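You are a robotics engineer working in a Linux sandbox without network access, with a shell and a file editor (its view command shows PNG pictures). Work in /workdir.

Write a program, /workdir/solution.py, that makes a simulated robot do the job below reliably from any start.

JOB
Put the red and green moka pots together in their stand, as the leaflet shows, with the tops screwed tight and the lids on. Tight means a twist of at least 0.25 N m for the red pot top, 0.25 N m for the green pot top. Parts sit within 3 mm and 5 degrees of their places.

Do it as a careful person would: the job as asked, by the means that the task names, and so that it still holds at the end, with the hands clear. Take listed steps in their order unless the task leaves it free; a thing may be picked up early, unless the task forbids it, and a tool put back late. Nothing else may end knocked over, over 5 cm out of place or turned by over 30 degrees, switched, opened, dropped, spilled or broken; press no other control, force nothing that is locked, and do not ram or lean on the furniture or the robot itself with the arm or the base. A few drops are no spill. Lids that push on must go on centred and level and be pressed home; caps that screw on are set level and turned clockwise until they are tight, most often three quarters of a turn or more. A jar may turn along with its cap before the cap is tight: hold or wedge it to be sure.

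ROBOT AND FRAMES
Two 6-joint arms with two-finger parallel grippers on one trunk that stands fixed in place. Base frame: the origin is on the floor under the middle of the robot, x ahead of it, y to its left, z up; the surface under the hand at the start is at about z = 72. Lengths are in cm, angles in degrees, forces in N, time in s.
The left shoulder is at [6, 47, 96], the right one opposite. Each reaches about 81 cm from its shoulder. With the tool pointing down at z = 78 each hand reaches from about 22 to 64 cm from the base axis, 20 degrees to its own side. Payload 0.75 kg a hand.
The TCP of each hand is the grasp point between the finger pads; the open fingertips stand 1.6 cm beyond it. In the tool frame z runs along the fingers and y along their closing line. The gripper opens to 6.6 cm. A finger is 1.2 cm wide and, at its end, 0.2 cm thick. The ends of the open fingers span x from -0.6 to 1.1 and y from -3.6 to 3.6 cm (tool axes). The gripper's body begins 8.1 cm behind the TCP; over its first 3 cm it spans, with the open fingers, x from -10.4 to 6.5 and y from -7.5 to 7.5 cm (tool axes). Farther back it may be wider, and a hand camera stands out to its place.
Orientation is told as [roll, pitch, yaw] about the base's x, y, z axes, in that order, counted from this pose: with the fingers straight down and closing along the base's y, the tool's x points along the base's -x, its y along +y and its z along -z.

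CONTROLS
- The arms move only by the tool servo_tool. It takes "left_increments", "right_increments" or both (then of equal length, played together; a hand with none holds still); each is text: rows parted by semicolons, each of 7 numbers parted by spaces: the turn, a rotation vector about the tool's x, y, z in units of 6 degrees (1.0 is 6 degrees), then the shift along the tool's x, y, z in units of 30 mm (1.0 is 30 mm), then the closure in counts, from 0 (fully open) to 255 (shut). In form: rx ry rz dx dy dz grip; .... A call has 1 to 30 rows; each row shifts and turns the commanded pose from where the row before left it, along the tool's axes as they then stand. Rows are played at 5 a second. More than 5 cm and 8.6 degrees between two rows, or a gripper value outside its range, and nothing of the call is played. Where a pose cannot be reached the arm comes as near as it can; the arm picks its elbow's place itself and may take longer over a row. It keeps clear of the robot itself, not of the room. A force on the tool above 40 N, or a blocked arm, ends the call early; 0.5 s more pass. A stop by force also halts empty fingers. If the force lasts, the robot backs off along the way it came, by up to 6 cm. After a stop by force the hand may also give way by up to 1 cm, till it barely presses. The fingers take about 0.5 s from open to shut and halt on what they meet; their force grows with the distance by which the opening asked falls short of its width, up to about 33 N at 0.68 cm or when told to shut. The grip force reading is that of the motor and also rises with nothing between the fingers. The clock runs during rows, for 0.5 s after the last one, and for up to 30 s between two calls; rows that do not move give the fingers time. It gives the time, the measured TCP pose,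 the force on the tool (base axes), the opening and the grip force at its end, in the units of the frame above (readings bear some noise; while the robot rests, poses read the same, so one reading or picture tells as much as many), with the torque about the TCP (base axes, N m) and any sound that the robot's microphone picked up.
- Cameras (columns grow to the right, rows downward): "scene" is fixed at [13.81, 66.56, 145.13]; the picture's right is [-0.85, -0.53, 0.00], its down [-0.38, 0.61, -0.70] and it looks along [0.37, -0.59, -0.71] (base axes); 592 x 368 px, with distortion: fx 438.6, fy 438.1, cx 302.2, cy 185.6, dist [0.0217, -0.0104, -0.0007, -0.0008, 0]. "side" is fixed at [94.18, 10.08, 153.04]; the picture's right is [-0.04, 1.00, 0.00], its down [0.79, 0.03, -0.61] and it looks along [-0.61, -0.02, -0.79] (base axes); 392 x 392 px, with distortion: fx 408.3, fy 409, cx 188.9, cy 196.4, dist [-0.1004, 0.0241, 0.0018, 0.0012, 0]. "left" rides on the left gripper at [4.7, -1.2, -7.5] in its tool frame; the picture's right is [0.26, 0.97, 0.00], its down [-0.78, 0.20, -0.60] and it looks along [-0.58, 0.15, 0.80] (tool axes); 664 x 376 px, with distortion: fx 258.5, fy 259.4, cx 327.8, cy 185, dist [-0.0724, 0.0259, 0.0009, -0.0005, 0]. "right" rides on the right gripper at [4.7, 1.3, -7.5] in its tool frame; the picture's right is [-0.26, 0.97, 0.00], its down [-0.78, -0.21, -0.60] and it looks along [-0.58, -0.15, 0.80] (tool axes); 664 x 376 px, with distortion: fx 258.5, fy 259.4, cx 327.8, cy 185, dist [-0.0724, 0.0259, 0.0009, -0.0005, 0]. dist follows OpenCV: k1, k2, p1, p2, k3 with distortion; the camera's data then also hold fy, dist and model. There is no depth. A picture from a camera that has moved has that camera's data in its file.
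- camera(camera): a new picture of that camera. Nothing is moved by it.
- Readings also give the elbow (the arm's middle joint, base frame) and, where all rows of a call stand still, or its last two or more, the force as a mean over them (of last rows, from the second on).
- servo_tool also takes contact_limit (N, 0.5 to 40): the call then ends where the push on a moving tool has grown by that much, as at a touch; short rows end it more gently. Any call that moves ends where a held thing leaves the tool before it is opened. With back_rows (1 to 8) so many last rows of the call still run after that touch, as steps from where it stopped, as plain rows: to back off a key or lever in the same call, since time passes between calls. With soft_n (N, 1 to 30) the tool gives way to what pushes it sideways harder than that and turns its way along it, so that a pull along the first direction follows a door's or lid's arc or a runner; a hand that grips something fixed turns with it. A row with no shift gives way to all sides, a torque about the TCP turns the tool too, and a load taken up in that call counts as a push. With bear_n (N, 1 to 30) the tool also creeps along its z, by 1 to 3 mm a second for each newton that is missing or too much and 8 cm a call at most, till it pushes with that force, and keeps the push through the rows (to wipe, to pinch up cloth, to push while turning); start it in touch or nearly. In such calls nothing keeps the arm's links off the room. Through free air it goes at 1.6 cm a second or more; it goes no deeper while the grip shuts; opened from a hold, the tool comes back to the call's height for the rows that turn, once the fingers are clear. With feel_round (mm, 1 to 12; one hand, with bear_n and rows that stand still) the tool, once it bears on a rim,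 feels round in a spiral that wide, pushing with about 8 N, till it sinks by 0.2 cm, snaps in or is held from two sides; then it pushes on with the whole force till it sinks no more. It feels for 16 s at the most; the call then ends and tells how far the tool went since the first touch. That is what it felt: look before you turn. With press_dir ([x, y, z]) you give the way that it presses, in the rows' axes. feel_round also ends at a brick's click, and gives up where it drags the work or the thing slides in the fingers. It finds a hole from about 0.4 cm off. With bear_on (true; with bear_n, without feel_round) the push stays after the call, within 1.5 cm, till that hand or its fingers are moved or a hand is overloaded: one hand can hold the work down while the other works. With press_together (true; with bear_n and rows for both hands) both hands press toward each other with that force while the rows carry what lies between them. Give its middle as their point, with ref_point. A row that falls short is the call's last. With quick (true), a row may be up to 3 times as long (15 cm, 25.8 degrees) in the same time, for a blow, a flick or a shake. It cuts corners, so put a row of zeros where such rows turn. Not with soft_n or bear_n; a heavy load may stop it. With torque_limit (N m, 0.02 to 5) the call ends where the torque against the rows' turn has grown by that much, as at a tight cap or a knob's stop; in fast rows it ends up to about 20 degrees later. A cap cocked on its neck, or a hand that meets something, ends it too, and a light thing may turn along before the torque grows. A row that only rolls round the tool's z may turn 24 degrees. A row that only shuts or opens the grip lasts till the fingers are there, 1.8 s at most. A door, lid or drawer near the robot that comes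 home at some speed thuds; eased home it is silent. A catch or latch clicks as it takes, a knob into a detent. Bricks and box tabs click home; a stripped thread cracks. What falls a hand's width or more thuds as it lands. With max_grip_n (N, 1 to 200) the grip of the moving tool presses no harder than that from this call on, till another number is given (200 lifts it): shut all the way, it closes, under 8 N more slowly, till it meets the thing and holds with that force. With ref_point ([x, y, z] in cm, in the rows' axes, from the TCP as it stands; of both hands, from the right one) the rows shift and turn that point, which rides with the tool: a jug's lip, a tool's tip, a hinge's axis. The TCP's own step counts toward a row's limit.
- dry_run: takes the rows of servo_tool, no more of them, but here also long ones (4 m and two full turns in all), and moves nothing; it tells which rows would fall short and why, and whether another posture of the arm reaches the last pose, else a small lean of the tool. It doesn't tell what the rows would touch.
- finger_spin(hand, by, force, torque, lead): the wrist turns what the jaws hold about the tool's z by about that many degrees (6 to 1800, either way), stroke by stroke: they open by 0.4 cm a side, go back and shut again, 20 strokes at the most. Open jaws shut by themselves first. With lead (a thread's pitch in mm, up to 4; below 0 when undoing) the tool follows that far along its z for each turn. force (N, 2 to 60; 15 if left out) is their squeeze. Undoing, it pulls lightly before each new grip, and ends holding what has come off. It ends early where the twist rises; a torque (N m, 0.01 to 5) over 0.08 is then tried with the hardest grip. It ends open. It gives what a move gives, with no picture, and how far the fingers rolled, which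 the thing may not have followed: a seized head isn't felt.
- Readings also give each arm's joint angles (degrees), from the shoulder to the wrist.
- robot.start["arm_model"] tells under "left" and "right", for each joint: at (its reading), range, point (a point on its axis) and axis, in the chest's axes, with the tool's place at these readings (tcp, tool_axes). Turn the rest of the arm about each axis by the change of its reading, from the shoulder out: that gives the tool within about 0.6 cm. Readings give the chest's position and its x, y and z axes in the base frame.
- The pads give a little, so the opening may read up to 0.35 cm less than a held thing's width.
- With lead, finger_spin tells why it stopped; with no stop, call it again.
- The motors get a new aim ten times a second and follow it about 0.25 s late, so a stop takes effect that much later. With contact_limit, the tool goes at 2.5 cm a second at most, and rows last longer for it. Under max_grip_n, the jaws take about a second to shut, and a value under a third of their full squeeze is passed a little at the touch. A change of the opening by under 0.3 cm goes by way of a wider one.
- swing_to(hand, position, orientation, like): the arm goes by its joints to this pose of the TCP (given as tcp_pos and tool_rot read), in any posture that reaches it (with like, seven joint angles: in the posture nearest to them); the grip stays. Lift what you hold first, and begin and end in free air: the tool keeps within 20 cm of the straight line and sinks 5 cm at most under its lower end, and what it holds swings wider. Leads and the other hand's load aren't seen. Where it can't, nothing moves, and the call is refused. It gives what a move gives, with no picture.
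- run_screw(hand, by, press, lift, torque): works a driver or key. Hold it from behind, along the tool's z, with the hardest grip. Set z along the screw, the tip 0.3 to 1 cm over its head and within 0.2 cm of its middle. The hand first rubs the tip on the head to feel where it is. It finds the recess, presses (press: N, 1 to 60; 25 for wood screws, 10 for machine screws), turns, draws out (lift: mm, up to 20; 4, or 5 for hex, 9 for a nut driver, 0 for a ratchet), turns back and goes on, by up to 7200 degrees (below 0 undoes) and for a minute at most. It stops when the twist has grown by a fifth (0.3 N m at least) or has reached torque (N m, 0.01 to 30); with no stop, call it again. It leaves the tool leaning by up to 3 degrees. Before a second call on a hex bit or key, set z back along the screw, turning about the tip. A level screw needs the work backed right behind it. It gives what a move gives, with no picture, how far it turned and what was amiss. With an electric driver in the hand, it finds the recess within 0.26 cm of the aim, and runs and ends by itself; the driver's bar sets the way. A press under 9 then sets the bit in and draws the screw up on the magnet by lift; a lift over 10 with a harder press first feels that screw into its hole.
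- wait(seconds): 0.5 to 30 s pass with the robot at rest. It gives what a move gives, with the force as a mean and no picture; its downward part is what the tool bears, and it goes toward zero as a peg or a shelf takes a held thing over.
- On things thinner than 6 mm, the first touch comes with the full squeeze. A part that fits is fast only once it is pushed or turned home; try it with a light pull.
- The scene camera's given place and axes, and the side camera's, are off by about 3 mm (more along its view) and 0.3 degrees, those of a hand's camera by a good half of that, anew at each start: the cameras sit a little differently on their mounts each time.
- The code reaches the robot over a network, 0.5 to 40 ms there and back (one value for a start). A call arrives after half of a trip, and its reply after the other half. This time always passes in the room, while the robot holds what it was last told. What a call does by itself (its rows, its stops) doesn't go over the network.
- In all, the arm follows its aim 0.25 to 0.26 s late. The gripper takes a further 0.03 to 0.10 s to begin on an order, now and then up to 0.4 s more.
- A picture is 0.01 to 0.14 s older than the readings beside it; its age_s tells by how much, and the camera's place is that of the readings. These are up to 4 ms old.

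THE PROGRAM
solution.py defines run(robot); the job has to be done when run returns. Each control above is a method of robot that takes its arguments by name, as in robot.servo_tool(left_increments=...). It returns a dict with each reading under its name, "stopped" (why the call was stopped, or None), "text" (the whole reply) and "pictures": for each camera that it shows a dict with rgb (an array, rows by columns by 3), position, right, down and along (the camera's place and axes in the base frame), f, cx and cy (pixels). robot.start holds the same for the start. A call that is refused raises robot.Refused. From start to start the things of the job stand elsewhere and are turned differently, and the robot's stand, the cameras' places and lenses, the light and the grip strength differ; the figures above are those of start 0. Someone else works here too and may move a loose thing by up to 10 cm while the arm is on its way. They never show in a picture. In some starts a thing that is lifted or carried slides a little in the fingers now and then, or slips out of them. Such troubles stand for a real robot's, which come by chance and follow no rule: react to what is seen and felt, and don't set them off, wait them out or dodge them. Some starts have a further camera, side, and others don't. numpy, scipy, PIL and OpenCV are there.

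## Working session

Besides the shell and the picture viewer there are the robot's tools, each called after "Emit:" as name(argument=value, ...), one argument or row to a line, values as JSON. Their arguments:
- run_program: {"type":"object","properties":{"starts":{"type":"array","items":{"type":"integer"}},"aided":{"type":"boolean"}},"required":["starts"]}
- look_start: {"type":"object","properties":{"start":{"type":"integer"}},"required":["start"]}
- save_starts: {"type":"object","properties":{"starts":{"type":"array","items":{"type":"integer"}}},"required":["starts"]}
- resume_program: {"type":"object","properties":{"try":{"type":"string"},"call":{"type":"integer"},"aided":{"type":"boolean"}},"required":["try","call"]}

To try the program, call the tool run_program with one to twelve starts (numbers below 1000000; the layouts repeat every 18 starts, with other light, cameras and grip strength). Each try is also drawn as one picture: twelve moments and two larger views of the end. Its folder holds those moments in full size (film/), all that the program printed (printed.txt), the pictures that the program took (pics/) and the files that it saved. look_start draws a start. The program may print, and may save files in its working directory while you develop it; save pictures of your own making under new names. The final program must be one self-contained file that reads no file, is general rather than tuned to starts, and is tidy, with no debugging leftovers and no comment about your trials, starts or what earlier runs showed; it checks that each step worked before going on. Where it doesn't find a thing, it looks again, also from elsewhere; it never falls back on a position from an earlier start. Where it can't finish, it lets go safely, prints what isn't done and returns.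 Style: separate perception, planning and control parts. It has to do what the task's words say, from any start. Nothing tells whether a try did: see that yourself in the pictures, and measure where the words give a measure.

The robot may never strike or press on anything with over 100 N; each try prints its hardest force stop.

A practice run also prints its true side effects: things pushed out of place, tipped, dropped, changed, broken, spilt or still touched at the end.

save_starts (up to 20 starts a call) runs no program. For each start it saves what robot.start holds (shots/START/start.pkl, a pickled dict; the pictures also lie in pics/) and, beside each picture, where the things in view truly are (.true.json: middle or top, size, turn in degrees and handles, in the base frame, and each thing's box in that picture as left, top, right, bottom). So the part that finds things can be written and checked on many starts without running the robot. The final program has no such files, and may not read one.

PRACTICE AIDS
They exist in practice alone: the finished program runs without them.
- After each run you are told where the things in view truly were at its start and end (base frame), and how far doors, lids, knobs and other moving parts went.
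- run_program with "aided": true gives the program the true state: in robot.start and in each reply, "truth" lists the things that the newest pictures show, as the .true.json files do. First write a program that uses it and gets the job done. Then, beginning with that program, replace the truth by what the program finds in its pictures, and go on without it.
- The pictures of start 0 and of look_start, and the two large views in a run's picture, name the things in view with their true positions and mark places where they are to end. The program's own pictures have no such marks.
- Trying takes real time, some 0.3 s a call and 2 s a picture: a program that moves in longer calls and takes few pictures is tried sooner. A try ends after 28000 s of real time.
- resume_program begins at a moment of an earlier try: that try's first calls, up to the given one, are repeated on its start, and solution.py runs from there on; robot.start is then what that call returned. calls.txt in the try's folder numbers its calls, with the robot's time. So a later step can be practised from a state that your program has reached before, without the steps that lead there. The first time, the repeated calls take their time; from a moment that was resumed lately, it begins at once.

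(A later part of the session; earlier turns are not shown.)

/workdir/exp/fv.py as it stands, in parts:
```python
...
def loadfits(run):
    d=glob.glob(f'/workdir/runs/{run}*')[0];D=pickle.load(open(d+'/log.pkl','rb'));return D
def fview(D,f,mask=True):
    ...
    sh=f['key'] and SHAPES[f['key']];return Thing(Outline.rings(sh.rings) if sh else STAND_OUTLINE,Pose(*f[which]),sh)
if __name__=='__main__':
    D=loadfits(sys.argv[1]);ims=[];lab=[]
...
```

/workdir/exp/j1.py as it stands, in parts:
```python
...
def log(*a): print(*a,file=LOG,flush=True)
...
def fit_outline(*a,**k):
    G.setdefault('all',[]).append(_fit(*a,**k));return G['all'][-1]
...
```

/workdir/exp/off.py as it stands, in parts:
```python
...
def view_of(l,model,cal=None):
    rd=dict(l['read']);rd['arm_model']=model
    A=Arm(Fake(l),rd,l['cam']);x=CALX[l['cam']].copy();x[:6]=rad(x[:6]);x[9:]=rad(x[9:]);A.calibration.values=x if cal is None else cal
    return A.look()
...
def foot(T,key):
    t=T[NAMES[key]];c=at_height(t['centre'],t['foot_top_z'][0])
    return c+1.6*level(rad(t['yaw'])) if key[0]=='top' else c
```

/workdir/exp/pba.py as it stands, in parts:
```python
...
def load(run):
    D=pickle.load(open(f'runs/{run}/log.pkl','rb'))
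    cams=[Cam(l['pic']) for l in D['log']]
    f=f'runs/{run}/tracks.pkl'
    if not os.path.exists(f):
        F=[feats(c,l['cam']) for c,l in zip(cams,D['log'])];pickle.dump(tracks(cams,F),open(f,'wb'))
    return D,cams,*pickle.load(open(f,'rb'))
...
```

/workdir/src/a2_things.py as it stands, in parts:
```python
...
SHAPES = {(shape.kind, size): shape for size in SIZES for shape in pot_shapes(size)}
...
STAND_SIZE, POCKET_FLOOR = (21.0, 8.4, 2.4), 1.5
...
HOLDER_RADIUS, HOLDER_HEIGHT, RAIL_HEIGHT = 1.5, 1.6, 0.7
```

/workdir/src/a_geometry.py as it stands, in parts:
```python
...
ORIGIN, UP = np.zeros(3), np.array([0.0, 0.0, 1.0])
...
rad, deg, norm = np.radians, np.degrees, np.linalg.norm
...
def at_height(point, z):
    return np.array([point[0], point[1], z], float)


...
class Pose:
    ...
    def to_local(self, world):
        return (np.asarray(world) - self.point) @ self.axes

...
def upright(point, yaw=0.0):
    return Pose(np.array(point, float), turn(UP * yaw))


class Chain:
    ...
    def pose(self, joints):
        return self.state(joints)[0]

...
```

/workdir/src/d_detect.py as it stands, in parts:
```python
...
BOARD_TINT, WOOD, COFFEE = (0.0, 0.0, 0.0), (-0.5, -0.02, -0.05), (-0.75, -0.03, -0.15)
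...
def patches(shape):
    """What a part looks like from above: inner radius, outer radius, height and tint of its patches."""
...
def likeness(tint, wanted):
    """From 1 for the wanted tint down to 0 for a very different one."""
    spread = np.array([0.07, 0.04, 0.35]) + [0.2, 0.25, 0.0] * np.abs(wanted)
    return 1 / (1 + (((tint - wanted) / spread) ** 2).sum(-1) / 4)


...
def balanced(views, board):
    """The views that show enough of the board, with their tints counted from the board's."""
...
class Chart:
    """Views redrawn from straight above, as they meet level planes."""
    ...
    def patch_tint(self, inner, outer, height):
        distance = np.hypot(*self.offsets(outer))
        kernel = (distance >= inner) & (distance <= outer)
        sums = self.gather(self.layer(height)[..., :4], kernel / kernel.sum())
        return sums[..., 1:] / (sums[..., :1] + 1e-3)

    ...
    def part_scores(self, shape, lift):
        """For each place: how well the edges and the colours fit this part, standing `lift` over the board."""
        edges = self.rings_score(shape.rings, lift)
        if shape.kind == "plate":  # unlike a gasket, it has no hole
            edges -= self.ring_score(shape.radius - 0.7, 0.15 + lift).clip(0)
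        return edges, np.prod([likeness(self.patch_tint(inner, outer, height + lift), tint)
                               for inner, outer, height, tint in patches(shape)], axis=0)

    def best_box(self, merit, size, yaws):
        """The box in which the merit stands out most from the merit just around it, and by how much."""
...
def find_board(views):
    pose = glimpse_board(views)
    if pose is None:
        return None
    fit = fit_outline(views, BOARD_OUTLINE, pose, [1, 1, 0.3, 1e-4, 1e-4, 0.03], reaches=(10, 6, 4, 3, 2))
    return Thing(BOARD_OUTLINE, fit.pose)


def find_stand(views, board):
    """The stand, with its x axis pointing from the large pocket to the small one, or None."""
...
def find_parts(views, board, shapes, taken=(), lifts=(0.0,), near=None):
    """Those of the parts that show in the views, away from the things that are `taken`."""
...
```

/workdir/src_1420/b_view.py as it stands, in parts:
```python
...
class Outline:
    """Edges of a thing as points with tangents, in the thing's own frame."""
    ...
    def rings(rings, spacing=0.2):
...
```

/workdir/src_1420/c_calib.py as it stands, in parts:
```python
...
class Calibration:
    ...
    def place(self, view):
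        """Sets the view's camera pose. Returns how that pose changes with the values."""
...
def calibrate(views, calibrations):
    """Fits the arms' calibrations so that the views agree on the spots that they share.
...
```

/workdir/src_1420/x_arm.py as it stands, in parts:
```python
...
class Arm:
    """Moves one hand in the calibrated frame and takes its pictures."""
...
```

Emit:
run_program(
  starts=[132,133,134,135,136,137,138,139],
  aided=true,
)

```text
start 132: the program ran to its end; ended at 850 s after 647 calls; force stops 0; side effects: none; picture: runs/036_start132/film.png
truly, at the start (base frame, cm): pot stand middle [43.2, 7.6, 74.4], turned -90.0 degrees; large boiler middle [31.7, 21.3, 76.3], turned -90.0 degrees; large filled funnel middle [45.8, -8.6, 75.9], turned 170.0 degrees; large gasket middle [28.3, 5.4, 73.6], turned 91.0 degrees; large filter plate middle [54.2, 21.6, 74.5], turned -90.0 degrees; red pot lid middle [29.9, 34.2, 74.7], turned 90.0 degrees; small boiler middle [28.0, -6.3, 75.9], turned -180.0 degrees; small filled funnel middle [57.6, 11.9, 75.5], turned -110.0 degrees; small gasket middle [53.6, 32.9, 73.6], turned 151.0 degrees; small filter plate middle [54.2, -6.4, 74.5], turned -90.0 degrees; green pot lid middle [56.2, -13.4, 74.7], turned 37.0 degrees; red pot top middle [44.3, 28.6, 76.9], turned 180.0 degrees; green pot top middle [45.9, -16.9, 76.4], turned 179.0 degrees; moka parts board middle [42.7, 7.6, 73.4], turned -90.0 degrees; walnut divider middle [37.7, -32.5, 73.0], turned -90.0 degrees; yellow bar cloth middle [35.4, 45.4, 74.1]
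truly, at the end (base frame, cm): pot stand middle [39.1, 7.6, 74.4], turned -90.0 degrees; large boiler middle [39.2, 13.5, 77.8], turned -150.0 degrees; large filled funnel middle [39.2, 13.5, 78.4], turned 139.0 degrees; large gasket middle [28.3, 5.4, 73.6], turned 91.0 degrees; large filter plate middle [54.2, 21.6, 74.5], turned -90.0 degrees; red pot lid middle [29.9, 34.2, 74.7], turned 90.0 degrees; small boiler middle [39.2, 1.6, 77.4], turned -157.0 degrees; small filled funnel middle [39.2, 1.5, 78.0], turned 53.0 degrees; small gasket middle [53.6, 32.9, 73.6], turned 151.0 degrees; small filter plate middle [54.2, -6.4, 74.5], turned -90.0 degrees; green pot lid middle [56.2, -13.4, 74.7], turned 37.0 degrees; red pot top middle [44.3, 28.6, 76.9], turned 180.0 degrees; green pot top middle [30.1, -15.9, 76.4], turned 167.0 degrees; yellow bar cloth middle [35.4, 45.4, 74.1]; walnut divider middle [37.7, -32.5, 73.0], turned -90.0 degrees; red napkin middle [51.1, 44.2, 73.6]
Setback: the large boiler isn't where it was
Setback: DROPPED small boiler
Setback: DROPPED large funnel
Setback: the large funnel doesn't stand yet
Setback: DROPPED small funnel
Setback: DROPPED small top
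all recovered
Not done: experiment
calls 647 pics 146 t 850.5 real 490

start 133: the program ran to its end; ended at 759 s after 559 calls; force stops 0; side effects: none; picture: runs/036_start133/film.png
truly, at the start (base frame, cm): pot stand middle [44.9, 7.1, 74.4], turned -90.0 degrees; large boiler middle [34.4, 17.2, 76.3], turned 174.0 degrees; large filled funnel middle [53.9, 8.4, 75.9], turned 114.0 degrees; large gasket middle [33.0, 7.9, 73.6], turned 109.0 degrees; large filter plate middle [55.9, 21.1, 74.5], turned -90.0 degrees; red pot lid middle [38.4, 28.6, 74.7], turned 139.0 degrees; small boiler middle [41.4, -9.2, 75.9], turned -177.0 degrees; small filled funnel middle [47.3, 21.7, 75.5], turned 16.0 degrees; small gasket middle [46.7, 30.7, 73.6], turned -179.0 degrees; small filter plate middle [55.9, -6.9, 74.5], turned -90.0 degrees; green pot lid middle [30.9, -12.4, 74.7], turned -108.0 degrees; red pot top middle [56.1, 30.0, 76.9], turned 108.0 degrees; green pot top middle [56.4, -15.4, 76.4], turned -71.0 degrees; walnut divider middle [37.7, -32.5, 73.0], turned -90.0 degrees; moka parts board middle [44.4, 7.1, 73.4], turned -90.0 degrees; walnut divider middle [55.0, -32.5, 73.0], turned -90.0 degrees
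truly, at the end (base frame, cm): pot stand middle [42.4, 8.8, 74.4], turned -90.0 degrees; large boiler middle [42.6, 14.9, 77.8], turned 169.0 degrees; large filled funnel middle [42.5, 14.8, 78.4], turned -122.0 degrees; large gasket middle [33.0, 7.9, 73.6], turned 109.0 degrees; large filter plate middle [55.9, 21.1, 74.5], turned -90.0 degrees; red pot lid middle [38.4, 28.6, 74.7], turned 139.0 degrees; small boiler middle [42.4, 2.7, 77.4], turned -169.0 degrees; small filled funnel middle [50.9, 22.5, 75.5], turned 28.0 degrees; small gasket middle [46.7, 30.7, 73.6], turned -179.0 degrees; small filter plate middle [55.9, -6.9, 74.5], turned -90.0 degrees; green pot lid middle [30.9, -12.4, 74.7], turned -108.0 degrees; red pot top middle [56.1, 30.0, 76.9], turned 108.0 degrees; green pot top middle [56.4, -15.4, 76.4], turned -71.0 degrees; yellow bar cloth middle [35.4, 45.4, 74.1]; walnut divider middle [37.7, -32.5, 73.0], turned -90.0 degrees; red napkin middle [51.1, 44.2, 73.6]
Setback: DROPPED small boiler
Setback: the small boiler slipped in the fingers
Setback: DROPPED large funnel
Setback: DROPPED small funnel
Stopped: no hand can bring the small funnel to its place
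Not done: experiment
calls 559 pics 136 t 759.5 real 428

start 134: the program ran to its end; ended at 382 s after 296 calls; force stops 0; side effects: none; picture: runs/036_start134/film.png
truly, at the start (base frame, cm): pot stand middle [46.1, 8.0, 74.4], turned -90.0 degrees; large boiler middle [36.1, 19.8, 76.3], turned -71.0 degrees; large filled funnel middle [57.2, 3.0, 75.9], turned -90.0 degrees; large gasket middle [34.7, 3.4, 73.6], turned -90.0 degrees; large filter plate middle [57.1, 22.0, 74.5], turned -90.0 degrees; red pot lid middle [34.9, 28.4, 74.7], turned 3.0 degrees; small boiler middle [31.1, -3.2, 75.9], turned -177.0 degrees; small filled funnel middle [55.1, 10.3, 75.5], turned 139.0 degrees; small gasket middle [36.6, -13.8, 73.6], turned 104.0 degrees; small filter plate middle [57.2, -6.0, 74.5], turned -90.0 degrees; green pot lid middle [58.7, -13.1, 74.7], turned -25.0 degrees; red pot top middle [45.2, 30.9, 76.9], turned 37.0 degrees; green pot top middle [47.3, -13.0, 76.4], turned -180.0 degrees; moka parts board middle [45.6, 8.0, 73.4], turned -90.0 degrees; walnut divider middle [37.7, -32.5, 73.0], turned -90.0 degrees; yellow bar cloth middle [35.4, 45.4, 74.1]
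truly, at the end (base frame, cm): pot stand middle [44.3, 11.0, 74.4], turned -90.0 degrees; large boiler middle [44.3, 17.1, 77.8], turned -68.0 degrees; large filled funnel middle [50.2, 11.5, 74.7], turned -8.0 degrees; large gasket middle [34.7, 3.4, 73.6], turned -90.0 degrees; large filter plate middle [57.1, 22.0, 74.5], turned -90.0 degrees; red pot lid middle [34.9, 28.4, 74.7], turned 3.0 degrees; small boiler middle [44.3, 5.0, 77.4], turned 110.0 degrees; small filled funnel middle [55.1, 10.7, 74.5], turned 168.0 degrees; small gasket middle [36.6, -13.8, 73.6], turned 104.0 degrees; small filter plate middle [57.2, -6.0, 74.5], turned -90.0 degrees; green pot lid middle [58.7, -13.1, 74.7], turned -25.0 degrees; red pot top middle [45.2, 30.9, 76.9], turned 37.0 degrees; green pot top middle [47.3, -13.0, 76.4], turned -180.0 degrees; yellow bar cloth middle [35.4, 45.4, 74.1]; walnut divider middle [37.7, -32.5, 73.0], turned -90.0 degrees; red napkin middle [51.1, 44.2, 73.6]
Setback: DROPPED small boiler
Setback: DROPPED large funnel
Stopped: no hand can bring the large funnel to its place
Not done: experiment
calls 296 pics 68 t 382.0 real 228

start 135: the program ran to its end; ended at 1488 s after 1017 calls; force stops 0; side effects: none; picture: runs/036_start135/film.png
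truly, at the start (base frame, cm): pot stand middle [45.5, 12.0, 74.4], turned -90.0 degrees; large boiler middle [35.1, 25.0, 76.3], turned -173.0 degrees; large filled funnel middle [57.9, 12.2, 75.9], turned -94.0 degrees; large gasket middle [34.0, 7.5, 73.6], turned -90.0 degrees; large filter plate middle [56.5, 26.0, 74.5], turned -90.0 degrees; red pot lid middle [45.3, 32.0, 74.7], turned -35.0 degrees; small boiler middle [31.8, -2.2, 75.9], turned 20.0 degrees; small filled funnel middle [54.8, -11.6, 75.5], turned -174.0 degrees; small gasket middle [34.0, 16.5, 73.6], turned -90.0 degrees; small filter plate middle [56.5, -2.0, 74.5], turned -90.0 degrees; green pot lid middle [32.1, -10.6, 74.7], turned 180.0 degrees; red pot top middle [58.5, 35.6, 76.9], turned 87.0 degrees; green pot top middle [46.6, -9.0, 76.4], turned -180.0 degrees; walnut divider middle [37.7, -27.5, 73.0], turned -90.0 degrees; moka parts board middle [45.0, 12.0, 73.4], turned -90.0 degrees; walnut divider middle [55.0, -27.5, 73.0], turned -90.0 degrees
truly, at the end (base frame, cm): pot stand middle [42.8, 9.6, 74.4], turned -89.0 degrees; large boiler middle [42.8, 15.6, 77.8], turned 95.0 degrees; large filled funnel middle [42.7, 15.7, 78.4], turned 27.0 degrees; large gasket middle [34.0, 7.5, 73.6], turned -90.0 degrees; large filter plate middle [56.5, 26.0, 74.5], turned -90.0 degrees; red pot lid middle [45.3, 32.0, 74.7], turned -35.0 degrees; small boiler middle [42.9, 3.7, 77.4], turned 33.0 degrees; small filled funnel middle [52.7, -5.7, 74.6], turned -97.0 degrees; small gasket middle [34.0, 16.5, 73.6], turned -90.0 degrees; small filter plate middle [56.5, -2.0, 74.5], turned -90.0 degrees; green pot lid middle [32.1, -10.6, 74.7], turned 180.0 degrees; red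 pot top middle [58.5, 35.6, 76.9], turned 86.0 degrees; green pot top middle [45.9, -9.5, 76.4], turned -179.0 degrees; yellow bar cloth middle [35.4, 50.4, 74.1]; red napkin middle [51.1, 49.2, 73.6]; walnut divider middle [37.7, -27.5, 73.0], turned -90.0 degrees
Setback: DROPPED large boiler
Setback: DROPPED large funnel
Setback: DROPPED small funnel
Setback: the small funnel isn't where it was
Setback: the fingers met something on their way to the small funnel
Setback: the fingers met something on their way to the small funnel
Setback: the fingers met something on their way to the small funnel
Setback: the fingers met something on their way to the small funnel
Setback: the fingers met something on their way to the small funnel
Setback: the fingers met something on their way to the small funnel
Setback: the fingers met something on their way to the small funnel
Setback: the fingers met something on their way to the small funnel
Stopped: the fingers met something on their way to the small funnel
Not done: experiment
calls 1017 pics 291 t 1488.1 real 832

start 136: the program ran to its end; ended at 217 s after 137 calls; force stops 0; side effects: none; picture: runs/036_start136/film.png
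truly, at the start (base frame, cm): pot stand middle [41.5, 10.8, 74.4], turned -87.0 degrees; large boiler middle [30.5, 27.7, 76.3], turned -86.0 degrees; large filled funnel middle [53.8, 9.6, 75.9], turned 49.0 degrees; large gasket middle [31.4, 7.4, 73.6], turned -157.0 degrees; large filter plate middle [51.5, 26.0, 74.5], turned -90.0 degrees; red pot lid middle [31.0, 37.9, 74.7], turned -152.0 degrees; small boiler middle [29.0, -1.7, 75.9], turned -90.0 degrees; small filled funnel middle [52.4, 32.5, 75.5], turned -85.0 degrees; small gasket middle [27.0, 16.5, 73.6], turned -165.0 degrees; small filter plate middle [51.5, -2.0, 74.5], turned -90.0 degrees; green pot lid middle [26.4, -12.0, 74.7], turned 67.0 degrees; red pot top middle [41.6, 33.0, 76.9], turned -180.0 degrees; green pot top middle [41.6, -9.0, 76.4], turned -180.0 degrees; moka parts board middle [40.0, 12.0, 73.4], turned -90.0 degrees; walnut divider middle [32.7, -27.5, 73.0], turned -90.0 degrees
truly, at the end (base frame, cm): pot stand middle [41.5, 10.8, 74.4], turned -87.0 degrees; large boiler middle [30.5, 27.7, 76.3], turned -86.0 degrees; large filled funnel middle [53.8, 9.6, 75.9], turned 49.0 degrees; large gasket middle [31.4, 7.4, 73.6], turned -157.0 degrees; large filter plate middle [51.5, 26.0, 74.5], turned -90.0 degrees; red pot lid middle [31.0, 37.9, 74.7], turned -152.0 degrees; small boiler middle [29.0, -1.7, 75.9], turned -90.0 degrees; small filled funnel middle [52.4, 32.5, 75.5], turned -85.0 degrees; small gasket middle [27.0, 16.5, 73.6], turned -165.0 degrees; small filter plate middle [51.5, -2.0, 74.5], turned -90.0 degrees; green pot lid middle [26.4, -12.0, 74.7], turned 67.0 degrees; red pot top middle [41.6, 33.0, 76.9], turned -180.0 degrees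; green pot top middle [41.6, -9.0, 76.4], turned -180.0 degrees; yellow bar cloth middle [30.3, 50.5, 74.1]; red napkin middle [46.1, 49.3, 73.6]; walnut divider middle [32.7, -27.5, 73.0], turned -90.0 degrees
Stopped: not all the things were found
Not done: experiment
calls 137 pics 66 t 216.9 real 137

start 137: the program ran to its end; ended at 1014 s after 733 calls; force stops 0; side effects: none; picture: runs/036_start137/film.png
truly, at the start (base frame, cm): pot stand middle [45.5, 17.0, 74.4], turned -90.0 degrees; large boiler middle [34.0, 30.7, 76.3], turned -90.0 degrees; large filled funnel middle [56.5, 12.0, 75.9], turned -90.0 degrees; large gasket middle [34.0, 12.5, 73.6], turned -90.0 degrees; large filter plate middle [56.5, 31.0, 74.5], turned -90.0 degrees; red pot lid middle [33.9, 42.9, 74.7], turned -44.0 degrees; small boiler middle [36.6, 4.9, 75.9], turned 8.0 degrees; small filled funnel middle [59.7, 20.2, 75.5], turned 51.0 degrees; small gasket middle [34.9, 20.6, 73.6], turned -72.0 degrees; small filter plate middle [56.5, 3.0, 74.5], turned -90.0 degrees; green pot lid middle [36.9, -4.3, 74.7], turned 160.0 degrees; red pot top middle [53.5, 40.6, 76.9], turned -87.0 degrees; green pot top middle [46.6, -4.0, 76.4], turned -180.0 degrees; moka parts board middle [45.0, 17.0, 73.4], turned -90.0 degrees; walnut divider middle [37.7, -22.5, 73.0], turned -90.0 degrees; walnut divider middle [55.0, -22.5, 73.0], turned -90.0 degrees
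truly, at the end (base frame, cm): pot stand middle [45.5, 17.0, 74.4], turned -90.0 degrees; large boiler middle [45.6, 23.1, 77.8], turned -65.0 degrees; large filled funnel middle [45.5, 23.1, 78.4], turned -128.0 degrees; large gasket middle [34.0, 12.5, 73.6], turned -90.0 degrees; large filter plate middle [56.5, 31.0, 74.5], turned -90.0 degrees; red pot lid middle [33.9, 42.9, 74.7], turned -44.0 degrees; small boiler middle [45.5, 11.0, 77.4], turned -3.0 degrees; small filled funnel middle [45.5, 10.9, 78.0], turned -116.0 degrees; small gasket middle [34.9, 20.6, 73.6], turned -72.0 degrees; small filter plate middle [56.5, 3.0, 74.5], turned -90.0 degrees; green pot lid middle [36.9, -4.3, 74.7], turned 160.0 degrees; red pot top middle [46.9, 49.7, 75.8], turned -92.0 degrees; green pot top middle [46.6, -4.0, 76.4], turned -180.0 degrees; yellow bar cloth middle [35.4, 55.4, 74.1]; red napkin middle [51.0, 54.5, 73.5]; walnut divider middle [37.7, -22.5, 73.0], turned -90.0 degrees
Setback: DROPPED large boiler
Setback: DROPPED large funnel
Setback: the large funnel isn't where it was
Setback: DROPPED small funnel
Setback: the small funnel isn't where it was
Setback: the small funnel doesn't stand yet
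Setback: DROPPED large top
Stopped: the large top can't be found
Not done: experiment
calls 733 pics 194 t 1014.2 real 583

start 138: the program ran to its end; ended at 838 s after 660 calls; force stops 0; side effects: none; picture: runs/036_start138/film.png
truly, at the start (base frame, cm): pot stand middle [43.9, 7.2, 74.4], turned -90.0 degrees; large boiler middle [32.4, 20.9, 76.3], turned -90.0 degrees; large filled funnel middle [57.2, 14.0, 75.9], turned 171.0 degrees; large gasket middle [40.8, -10.1, 73.6], turned -40.0 degrees; large filter plate middle [54.9, 21.2, 74.5], turned -90.0 degrees; red pot lid middle [36.0, 31.0, 74.7], turned 109.0 degrees; small boiler middle [29.3, -2.8, 75.9], turned 117.0 degrees; small filled funnel middle [56.6, 28.3, 75.5], turned 125.0 degrees; small gasket middle [32.4, 11.7, 73.6], turned -90.0 degrees; small filter plate middle [54.9, -6.8, 74.5], turned -90.0 degrees; green pot lid middle [31.8, -14.6, 74.7], turned 30.0 degrees; red pot top middle [46.4, 26.0, 76.9], turned 74.0 degrees; green pot top middle [51.3, -14.7, 76.4], turned 145.0 degrees; walnut divider middle [37.7, -32.5, 73.0], turned -90.0 degrees; walnut divider middle [55.0, -32.5, 73.0], turned -90.0 degrees; oak linen tray middle [59.2, -32.5, 73.8], turned -90.0 degrees
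truly, at the end (base frame, cm): pot stand middle [40.0, 7.5, 74.4], turned -90.0 degrees; large boiler middle [40.1, 13.6, 77.8], turned -39.0 degrees; large filled funnel middle [40.0, 13.6, 78.4], turned 145.0 degrees; large gasket middle [40.8, -10.1, 73.6], turned -40.0 degrees; large filter plate middle [54.9, 21.2, 74.5], turned -90.0 degrees; red pot lid middle [36.0, 31.0, 74.7], turned 109.0 degrees; small boiler middle [40.2, 1.6, 77.4], turned 130.0 degrees; small filled funnel middle [40.1, 1.6, 78.0], turned -50.0 degrees; small gasket middle [32.4, 11.7, 73.6], turned -90.0 degrees; small filter plate middle [54.9, -6.8, 74.5], turned -90.0 degrees; green pot lid middle [31.8, -14.6, 74.7], turned 30.0 degrees; red pot top middle [46.4, 26.0, 76.9], turned 75.0 degrees; green pot top middle [49.0, -16.2, 76.4], turned 100.0 degrees; yellow bar cloth middle [35.4, 45.4, 74.1]; walnut divider middle [37.7, -32.5, 73.0], turned -90.0 degrees; red napkin middle [51.1, 44.2, 73.6]
Setback: DROPPED large boiler
Setback: DROPPED large funnel
Setback: DROPPED small funnel
Setback: DROPPED small top
all recovered
Not done: experiment
calls 660 pics 140 t 838.5 real 473

start 139: the program ran to its end; ended at 400 s after 299 calls; force stops 0; side effects: none; picture: runs/036_start139/film.png
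truly, at the start (base frame, cm): pot stand middle [40.8, 12.3, 74.4], turned -91.0 degrees; large boiler middle [29.4, 26.1, 76.3], turned -91.0 degrees; large filled funnel middle [54.1, 9.7, 75.9], turned -165.0 degrees; large gasket middle [29.2, 7.9, 73.6], turned -91.0 degrees; large filter plate middle [51.9, 26.2, 74.5], turned -91.0 degrees; red pot lid middle [29.5, 35.4, 74.7], turned -91.0 degrees; small boiler middle [29.1, -1.3, 75.9], turned -91.0 degrees; small filled funnel middle [49.7, -11.1, 75.5], turned 79.0 degrees; small gasket middle [29.3, 16.9, 73.6], turned -91.0 degrees; small filter plate middle [51.6, -1.8, 74.5], turned -91.0 degrees; green pot lid middle [29.1, -10.6, 74.7], turned -91.0 degrees; red pot top middle [38.7, 36.0, 76.9], turned 107.0 degrees; green pot top middle [41.0, -6.0, 76.4], turned 149.0 degrees; moka parts board middle [40.3, 12.3, 73.4], turned -91.0 degrees; walnut divider middle [32.7, -27.5, 73.0], turned -90.0 degrees; walnut divider middle [50.0, -27.5, 73.0], turned -90.0 degrees
truly, at the end (base frame, cm): pot stand middle [40.8, 12.3, 74.4], turned -91.0 degrees; large boiler middle [40.8, 18.4, 77.8], turned 41.0 degrees; large filled funnel middle [40.8, 18.3, 78.4], turned -96.0 degrees; large gasket middle [29.2, 7.9, 73.6], turned -91.0 degrees; large filter plate middle [52.7, 24.4, 74.4], turned -88.0 degrees; red pot lid middle [29.5, 35.4, 74.7], turned -91.0 degrees; small boiler middle [40.9, 6.2, 77.4], turned -76.0 degrees; small filled funnel middle [45.4, -4.7, 75.5], turned -16.0 degrees; small gasket middle [29.3, 16.9, 73.6], turned -91.0 degrees; small filter plate middle [51.6, -1.8, 74.5], turned -91.0 degrees; green pot lid middle [29.1, -10.6, 74.7], turned -91.0 degrees;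 red pot top middle [38.7, 36.0, 76.9], turned 107.0 degrees; green pot top middle [41.0, -6.1, 76.4], turned 148.0 degrees; yellow bar cloth middle [30.3, 50.5, 74.1]; red napkin middle [46.1, 49.3, 73.6]; walnut divider middle [32.7, -27.5, 73.0], turned -90.0 degrees
Setback: DROPPED large boiler
Setback: DROPPED large funnel
Setback: DROPPED small funnel
Stopped: no hand can bring the small funnel to its place
Not done: experiment
calls 299 pics 74 t 400.1 real 235
```

```bash
cd /workdir; cat src/c_calib.py; cat exp/pv.py; ls exp; cd exp; python3 pv.py 036_start136 0 2 4 6 8 10 11 13 15 17 19 21
```

```text
# ======================================================================================
# Perception: where the hands truly are
# ======================================================================================

EDGE_WEIGHT = 0.5  # of a point on an edge, whose errors are shared with its neighbours


class Calibration:
    """What an arm's readings are off by: its joints' zeros and its camera's seat."""

    SPREAD = np.r_[rad([1.0, 1.0, 1.0, 3.0, 3.0, 3.0]), [0.17] * 3, rad([0.17] * 3)]

    def __init__(self, chain):
        self.chain, self.values = chain, np.zeros(12)

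    @property
    def offsets(self):
        return self.values[:6]

    def tool(self, joints):
        return self.chain.pose(joints + self.offsets)

    def place(self, view):
        """Sets the view's camera pose. Returns how that pose changes with the values."""
        tool, jacobian, _ = self.chain.state(view.joints + self.offsets)
        view.tool = tool
        view.camera = Pose(tool.to_world(view.mount.point + self.values[6:9]),
                           tool.axes @ turn(self.values[9:]) @ view.mount.axes)
        jacobian[:3] += np.cross(jacobian[3:].T, view.camera.point - tool.point).T
        return np.hstack([jacobian, np.kron(np.eye(2), tool.axes)])


def find_features(view):
    """Undistorted places and descriptors of the distinct spots in a view."""
    grey = (np.sqrt(cv2.cvtColor(view.rgb, cv2.COLOR_RGB2GRAY) / 255) * 255).astype(np.uint8)
    mask = cv2.erode(view.free.astype(np.uint8), np.ones((9, 9), np.uint8))
    sift = cv2.SIFT_create(nfeatures=1500, contrastThreshold=0.015, enable_precise_upscale=True)
    spots, descriptors = sift.detectAndCompute(grey, mask)
    if len(spots) < 2:
        return np.zeros((2, 2)), np.zeros((2, 128), np.float32)
    return view.undistort([spot.pt for spot in spots]), np.sqrt(descriptors / descriptors.sum(1, keepdims=True))


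def match_features(first, second):
    """Index pairs of the spots that two views share."""
    likeness = first[1] @ second[1].T
    ours, theirs = np.arange(len(likeness)), likeness.argmax(1)
    best, mutual = likeness[ours, theirs], likeness.argmax(0)[theirs] == ours
    likeness[ours, theirs] = 0
    pairs = np.c_[ours, theirs][mutual & (1 - best < 0.5 * (1 - likeness.max(1)))]
    if len(pairs) < 12:
        return []
    _, agree = cv2.findEssentialMat(first[0][pairs[:, 0]], second[0][pairs[:, 1]], np.eye(3),
                                    cv2.RANSAC, 0.999, 0.004)
    return pairs[agree.ravel() > 0] if agree is not None and agree.sum() >= 12 else []


def find_tracks(views):
    """Spots seen in three or more views: for each sighting its spot, its view and its place."""
    features = [find_features(view) for view in views]
    owner = np.concatenate([[i] * len(places) for i, (places, _) in enumerate(features)])
    first = np.searchsorted(owner, np.arange(len(views)))
    links = np.array([(first[i] + ours, first[j] + theirs) for i in range(len(views)) for j in range(i)
                      for ours, theirs in match_features(features[i], features[j])]).reshape(-1, 2)
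    graph = sparse.coo_matrix((np.ones(len(links)), links.T), (len(owner),) * 2)
    count, spot = csgraph.connected_components(graph, directed=False)
    sightings = np.bincount(spot)
    distinct_views = np.bincount(np.unique(np.c_[spot, owner], axis=0)[:, 0], minlength=count)
    keep = ((sightings >= 3) & (sightings == distinct_views))[spot]
    places = np.vstack([places for places, _ in features])
    return np.unique(spot[keep], return_inverse=True)[1], owner[keep], places[keep]


def calibrate(views, calibrations):
    """Fits the arms' calibrations so that the views agree on the spots that they share.

    Returns how firmly that fixes the calibrations' values, as an information matrix.
    """
    sides = list(calibrations)
    prior = np.tile(1 / Calibration.SPREAD ** 2, len(sides))
    spot, owner, places = find_tracks(views)
    if len(spot) == 0:
        return np.diag(prior)
    gather = sparse.csr_matrix((np.ones(len(spot)), (spot, np.arange(len(spot)))))

    def per_spot(values):
        return (gather @ values.reshape(len(spot), -1)).reshape(-1, *values.shape[1:])

    def cameras():
        slopes = np.zeros((len(views), 6, len(sides), 12))
        for slope, view in zip(slopes, views):
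            slope[:, sides.index(view.side)] = calibrations[view.side].place(view)
        return (np.array([view.camera.point for view in views])[owner],
                np.array([view.camera.axes for view in views])[owner],
                slopes.reshape(len(views), 6, -1)[owner])

    def triangulate(centres, axes):
        rays = np.einsum("nij,nj->ni", axes, np.c_[places, np.ones(len(places))])
        rays /= norm(rays, axis=1)[:, None]
        across = np.eye(3) - rays[:, :, None] * rays[:, None]
        guess = centres + 35.0 * rays
        return np.linalg.solve(per_spot(across + 1e-4 * np.eye(3)),
                               per_spot(across @ centres[..., None] + 1e-4 * guess[..., None]))[..., 0]

    focal = views[0].focal[0]
    for round_ in range(26):
        centres, axes, slopes = cameras()
        if round_ in (0, 4, 8):
            points = triangulate(centres, axes)
        offset = points[spot] - centres
        local = np.einsum("nji,nj->ni", axes, offset)
        depth = np.maximum(local[:, 2:], 1.0)
        miss = (local[:, :2] / depth - places) * focal
        weight = (local[:, 2] > 4) / (1 + (miss ** 2).sum(1) / max(0.6, 30 * 0.75 ** round_) ** 2) / 0.6
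        by_local = np.concatenate([np.tile(np.eye(2), (len(spot), 1, 1)), (-local[:, :2] / depth)[..., None]], 2)
        by_point = by_local @ axes.transpose(0, 2, 1) * (focal * weight / depth[:, 0])[:, None, None]
        by_values = np.concatenate([-by_point, np.cross(by_point, offset[:, None])], 2) @ slopes
        weighted = (miss * weight[:, None])[..., None]
        transposed = by_point.transpose(0, 2, 1)
        inverse = np.linalg.inv(per_spot(transposed @ by_point) + 1e-3 * np.eye(3))
        coupling, pull = per_spot(transposed @ by_values), per_spot(transposed @ weighted)
        rows, shared = by_values.reshape(-1, len(prior)), (inverse @ coupling).reshape(-1, len(prior))
        values = np.concatenate([calibrations[side].values for side in sides])
        information = rows.T @ rows - coupling.reshape(shared.shape).T @ shared + np.diag(prior)
        step = -np.linalg.solve(information, rows.T @ weighted.ravel() - shared.T @ pull.ravel() + prior * values)
        points -= (inverse @ (pull + coupling @ step[:, None]))[..., 0]
        for side, part in zip(sides, (values + step).reshape(-1, 12)):
            calibrations[side].values = part
    cameras()
    return information


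def refine(views, calibrations, information, things):
    """Fits the calibrations and the things' places together, to the things' edges in the views.

    The things stay upright and keep their heights over one another.
    """
    sides, count = list(calibrations), len(information)
    prior = np.diag(np.r_[np.zeros(count), 1.0, 100.0, np.tile([1.0, 1.0, 100.0], len(things))])
    prior[:count, :count] = information
    total = np.zeros(len(prior))  # the change so far: values, height, bleed, each thing's x, y and yaw
    for reach in (4, 2.5, 1.5, 1.5):
        blocks, traces = [], []
        for view in views:
            by_values, first = calibrations[view.side].place(view), 12 * sides.index(view.side)
            for i, thing in enumerate(things):
                points = thing.pose.to_world(thing.outline.points)
                if view.sees(points).mean() < 0.3:
                    continue
                trace = view.trace(points, thing.outline.tangents @ thing.pose.axes.T, reach)
                block, slope = np.zeros((len(points), len(prior))), trace.slope
                block[:, first:first + 12] = -np.c_[slope, np.cross(points - view.camera.point, slope)] @ by_values
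                block[:, count:count + 2] = np.c_[slope[:, 2], -trace.sign]
                block[:, count + 2 + 3 * i:][:, :3] = np.c_[slope[:, :2], np.cross(points - thing.pose.point, slope)[:, 2]]
                blocks.append(block)
                traces.append(trace)
        rows, strength = np.vstack(blocks), np.concatenate([trace.strength for trace in traces])
        offset = np.concatenate([trace.offset for trace in traces]) - rows[:, count + 1] * total[count + 1]
        step = np.zeros(len(prior))
        for _ in range(3):
            weighted = rows.T * edge_weights(strength, offset - rows @ step, reach) * EDGE_WEIGHT
            step = np.linalg.solve(weighted @ rows + prior, weighted @ offset - prior @ total)
        total += step
        for side, change in zip(sides, step[:count].reshape(-1, 12)):
            calibrations[side].values += change
        for thing, (x, y, yaw) in zip(things, step[count + 2:].reshape(-1, 3)):
            thing.pose = thing.pose.turned(UP * yaw, thing.pose.point).shifted([x, y, step[count]])
    for view in views:
        calibrations[view.side].place(view)


"""show logged pictures: pv.py RUN ids"""
from fv import *
D=loadfits(sys.argv[1]);ids=list(map(int,sys.argv[2:]))
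mont([D['log'][i]['pic']['rgb'][:,:,::-1].copy() for i in ids],'/workdir/v/m.png',2,1,ids)
a2.py
a3.py
a4.py
ba.py
bend.py
bias.py
cal.py
d2.py
d3.py
dbg.py
det.py
det2.py
det3.py
dims.py
dist.py
dr.py
dr2.py
dr3.py
dr4.py
dr5.py
drop1.py
drop2.py
drop3.py
e1.py
e10.py
e11.py
e12.py
e13.py
e2.py
e3.py
e4.py
e5.py
e6.py
e7.py
e8.py
e9.py
ev.py
fin.py
fing.py
fit.py
fv.py
gaps.py
geo.py
go.py
h5.py
hf.py
hf2.py
hf3.py
hf4.py
hf5.py
hf6.py
hf7.py
j1.py
k1.py
k2.py
k3.py
l1.py
lib0.py
lib1.py
lib2.py
logm.py
ls1.py
off.py
pba.py
pl2.py
pl3.py
pl4.py
pl5.py
plan.py
prof.py
pv.py
q1.py
q2.py
q3.py
q4.py
refit.py
rel.py
s1.py
s2.py
side.py
side2.py
st1.py
sub.py
sup.py
tilt1.py
tilt2.py
tq.py
tq2.py
tw.py
vis.py
```

View /workdir/v/m.png

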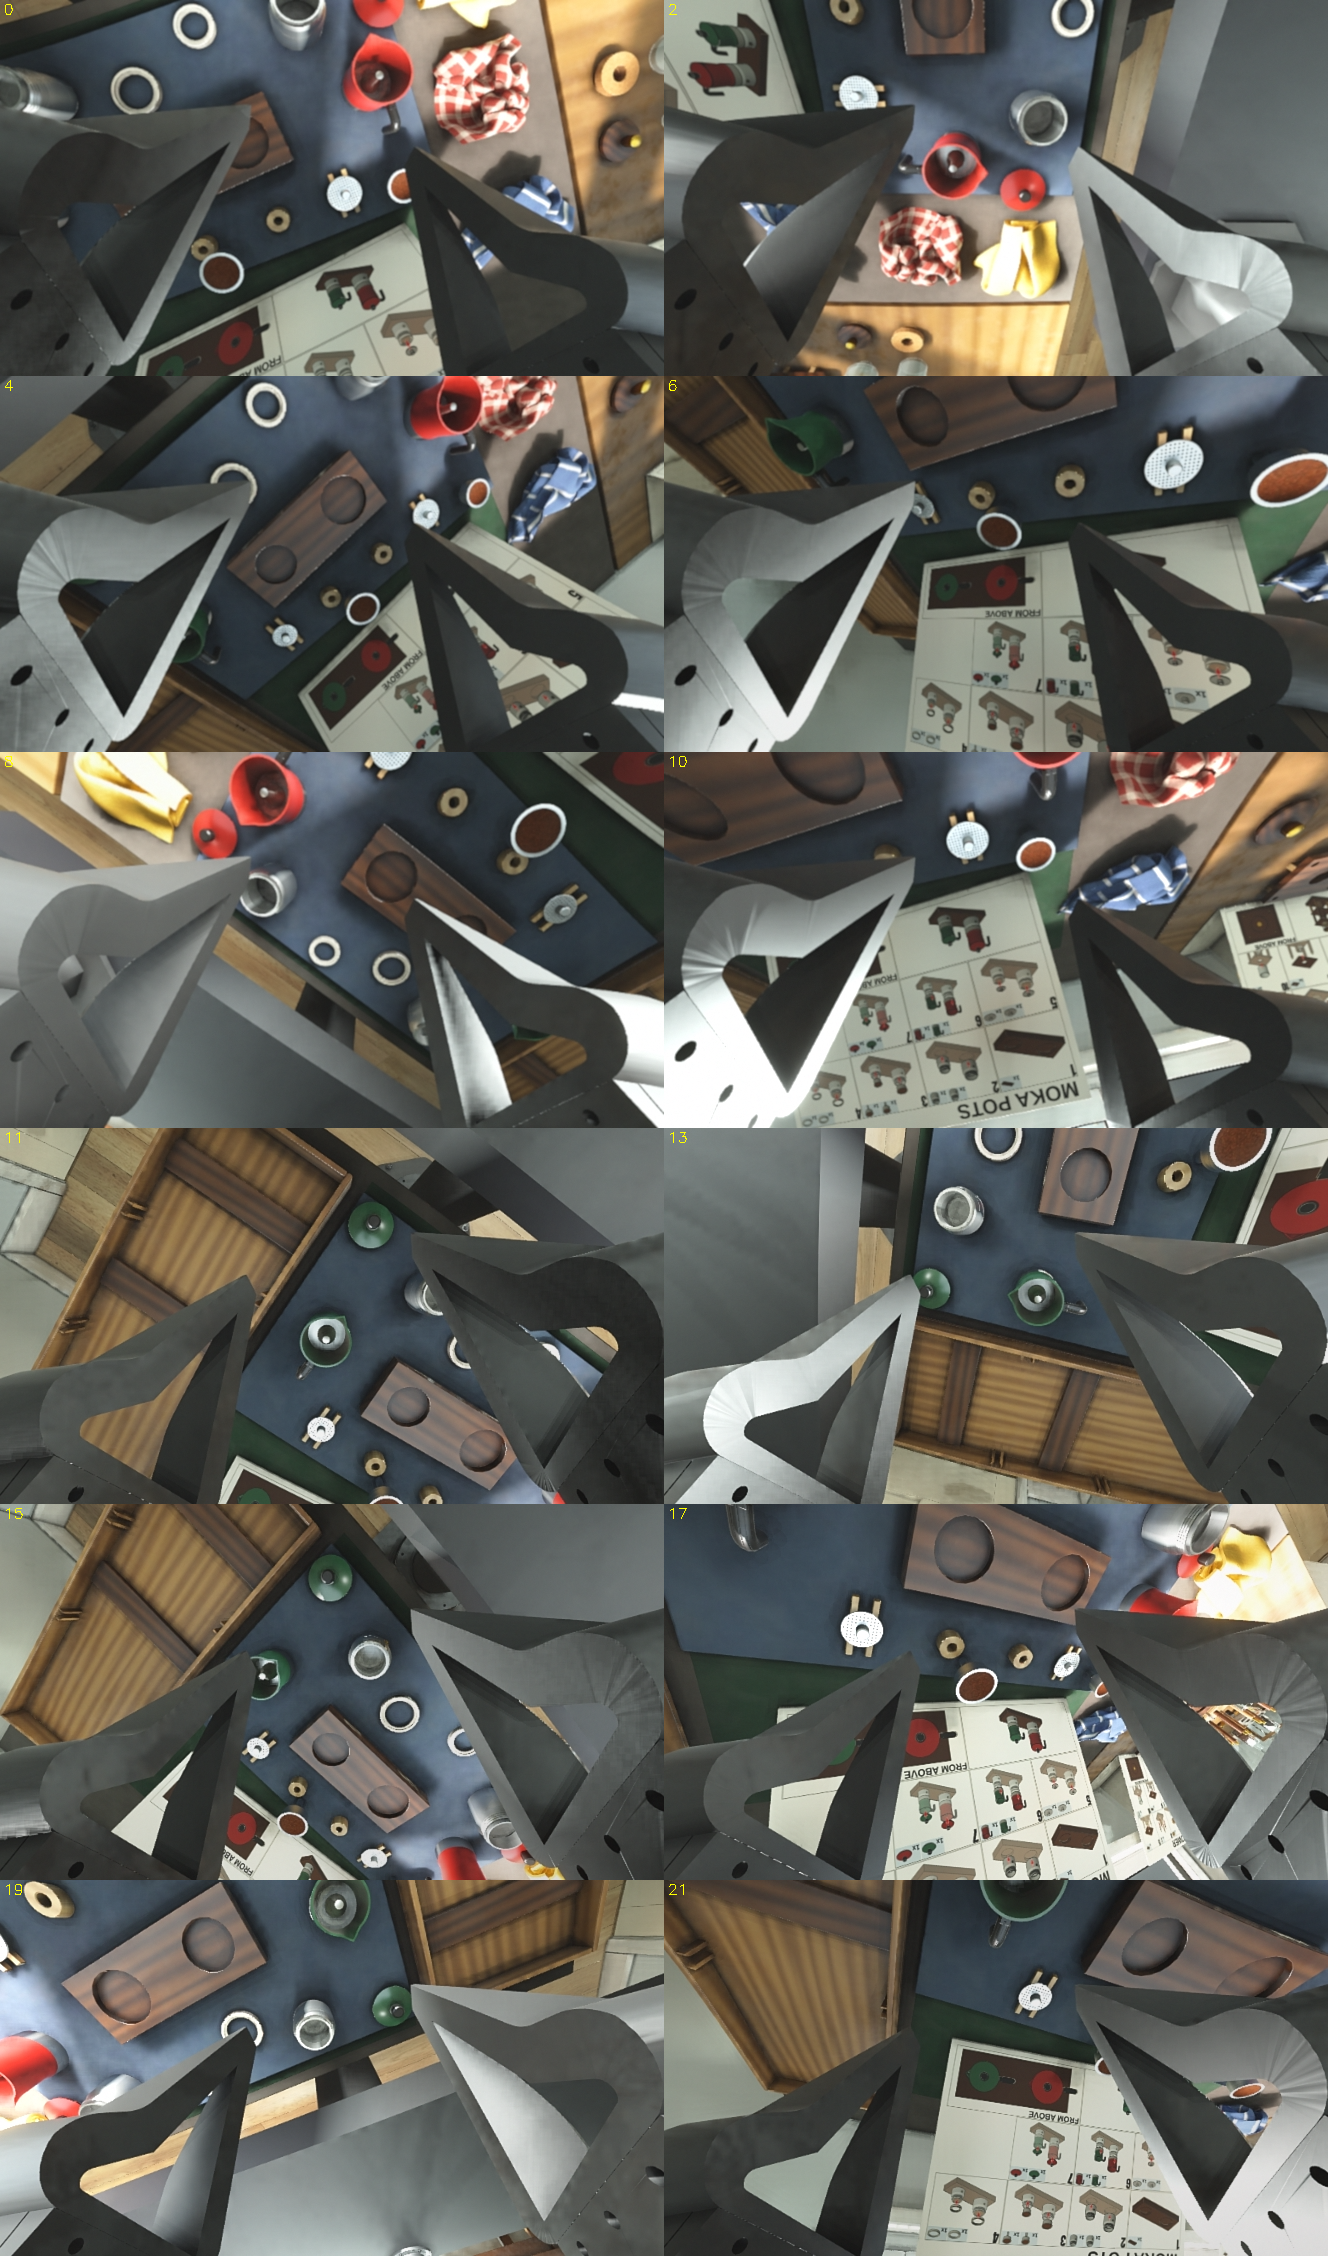

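```bash
cd /workdir/exp; cat fv.py | head -20; cat > sv.py <<'E'
"""replay first surveys: margins of each part"""
from fv import *
import glob,time,os
def survey(d,n=22):
    D=pickle.load(open(d+'/log.pkl','rb'));L=D['log'][:n]
    rd=dict(L[0]['read'],arm_model=D['model']);arms={s:Arm(None,rd,s) for s in('left','right')}
    V=[view_of(l,D['model'],np.zeros(12)) for l in L];cal={s:a.calibration for s,a in arms.items()}
    c='/tmp/cal_%s_%d.pkl'%(os.path.basename(d),n)
    if os.path.exists(c):
        for s,x in pickle.load(open(c,'rb')).items(): cal[s].values=x
        for v in V: cal[v.side].place(v)
    else: calibrate(V,cal);pickle.dump({s:x.values for s,x in cal.items()},open(c,'wb'))
    board=find_board(V);stand=board and find_stand(V,board.pose)
    if stand: board.pose.point[2]=stand.pose.point[2]
    return V,board,stand,L[-1]['truth']
if __name__=='__main__':
    V,board,stand,T=survey('/workdir/runs/'+sys.argv[1],int(sys.argv[2]))
    print(board.pose.point,deg(board.pose.yaw),stand and stand.pose.point)
    P=find_parts(V,board.pose,list(SHAPES.values()))
    ch=Chart(balanced(V,board.pose),board.pose.point,(22,33),.125);off=stand.pose.point+UP*1.2-T['pot stand']['centre']
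    for k,sh in SHAPES.items():
        f=foot(T,k)+off;lift=RAIL_HEIGHT*(k[0]=='plate');e,c=ch.part_scores(sh,lift);m=norm((ch.grid-f)[...,:2],axis=2)<.8;i=np.unravel_index((e*m).argmax(),e.shape)
        fit=fit_outline(ch.views,Outline.rings(sh.rings),upright(ch.grid[i]+UP*lift),[0.3, 0.3, 0.02, 1e-4, 1e-4, 1e-4], reaches=(3, 2, 1.5))
        print(k,sh in P and P[sh].pose.point-f,'edges %.2f colours %.2f sup %.2f'%(e[i],c[i],fit.support),[ch.patch_tint(a,b,h+lift)[i] for a,b,h,_ in patches(sh)],[p[3] for p in patches(sh)])
E
python3 sv.py 036_start136 22
```

```text
"""show logged fits: fv.py RUN pic[:k] ..."""
from off import *
import glob
def loadfits(run):
    d=glob.glob(f'/workdir/runs/{run}*')[0];D=pickle.load(open(d+'/log.pkl','rb'));return D
def fview(D,f,mask=True):
    v=view_of(D['log'][f['pic']],D['model'],f['cal'])
    if mask: v.free=np.unpackbits(f['free'])[:v.free.size].reshape(v.free.shape).astype(np.float32)
    return v
def thing_of(f,which='prior'):
    sh=f['key'] and SHAPES[f['key']];return Thing(Outline.rings(sh.rings) if sh else STAND_OUTLINE,Pose(*f[which]),sh)
if __name__=='__main__':
    D=loadfits(sys.argv[1]);ims=[];lab=[]
    for a in sys.argv[2:]:
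        p,k=(list(map(int,a.split(':')))+[0])[:2];f=[f for f in D['fits'] if f['pic']==p][k];v=fview(D,f);t=thing_of(f,'fit')
        o=Outline(t.outline.points[::2],t.outline.tangents[::2]);o=Outline(o.points[v.sees(t.pose.to_world(o.points))],None)
        ims.append(cv2.resize(draw(v,o,t.pose,3,half=85 if t.shape else 170),(510,510)));lab.append(f'{a} {t} {f["support"]:.2f}')
    mont(ims,'/workdir/v/m.png',min(3,len(ims)),1,lab)
[40.35 12.52 72.93] 90.66579237359447 NoneTraceback (most recent call last):
  File "/workdir/exp/sv.py", line 20, in <module>
    ch=Chart(balanced(V,board.pose),board.pose.point,(22,33),.125);off=stand.pose.point+UP*1.2-T['pot stand']['centre']
                                                                       ^^^^^^^^^^
AttributeError: 'NoneType' object has no attribute 'pose'
```

```bash
cd /workdir/exp; cat > sv2.py <<'E'
from sv import *
V,board,stand,T=survey('/workdir/runs/'+sys.argv[1],22);board=board.pose
chart = Chart(balanced(V, board), board.point, (24, 34), 0.25)
tint = chart.tint(STAND_SIZE[2]);m=likeness(tint, WOOD) * (1 - likeness(tint, BOARD_TINT))
pose, c = chart.best_box(m, STAND_SIZE[:2],rad(np.arange(0, 180, 3)));print(pose.point,deg(pose.yaw),c,T['pot stand'])
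t=upright(at_height(T['pot stand']['centre'],board.point[2]),rad(T['pot stand']['yaw']));ins=(np.abs(t.to_local(chart.grid))[...,:2]<[10,4]).all(2)
print(np.median(tint[ins],0),m[ins].mean())
im=np.hstack([m,(tint[...,0]+1)/1.3,tint[...,1]*3+.5]).clip(0,1)*255
cv2.imwrite('/workdir/v/m.png',cv2.resize(im.astype(np.uint8),None,fx=2,fy=2))
E
python3 sv2.py 036_start136
```

```text
[ 54.1  -17.48  72.93] 0.0 0.5419067 {'name': 'pot stand', 'centre': [41.5, 10.8, 74.4], 'size': [21.0, 8.4, 2.4], 'yaw': -87.0, 'tilt': 0, 'foot_top_z': [73.2, 75.6]}
[-0.32 -0.03  0.18] 0.5990558275098936
```

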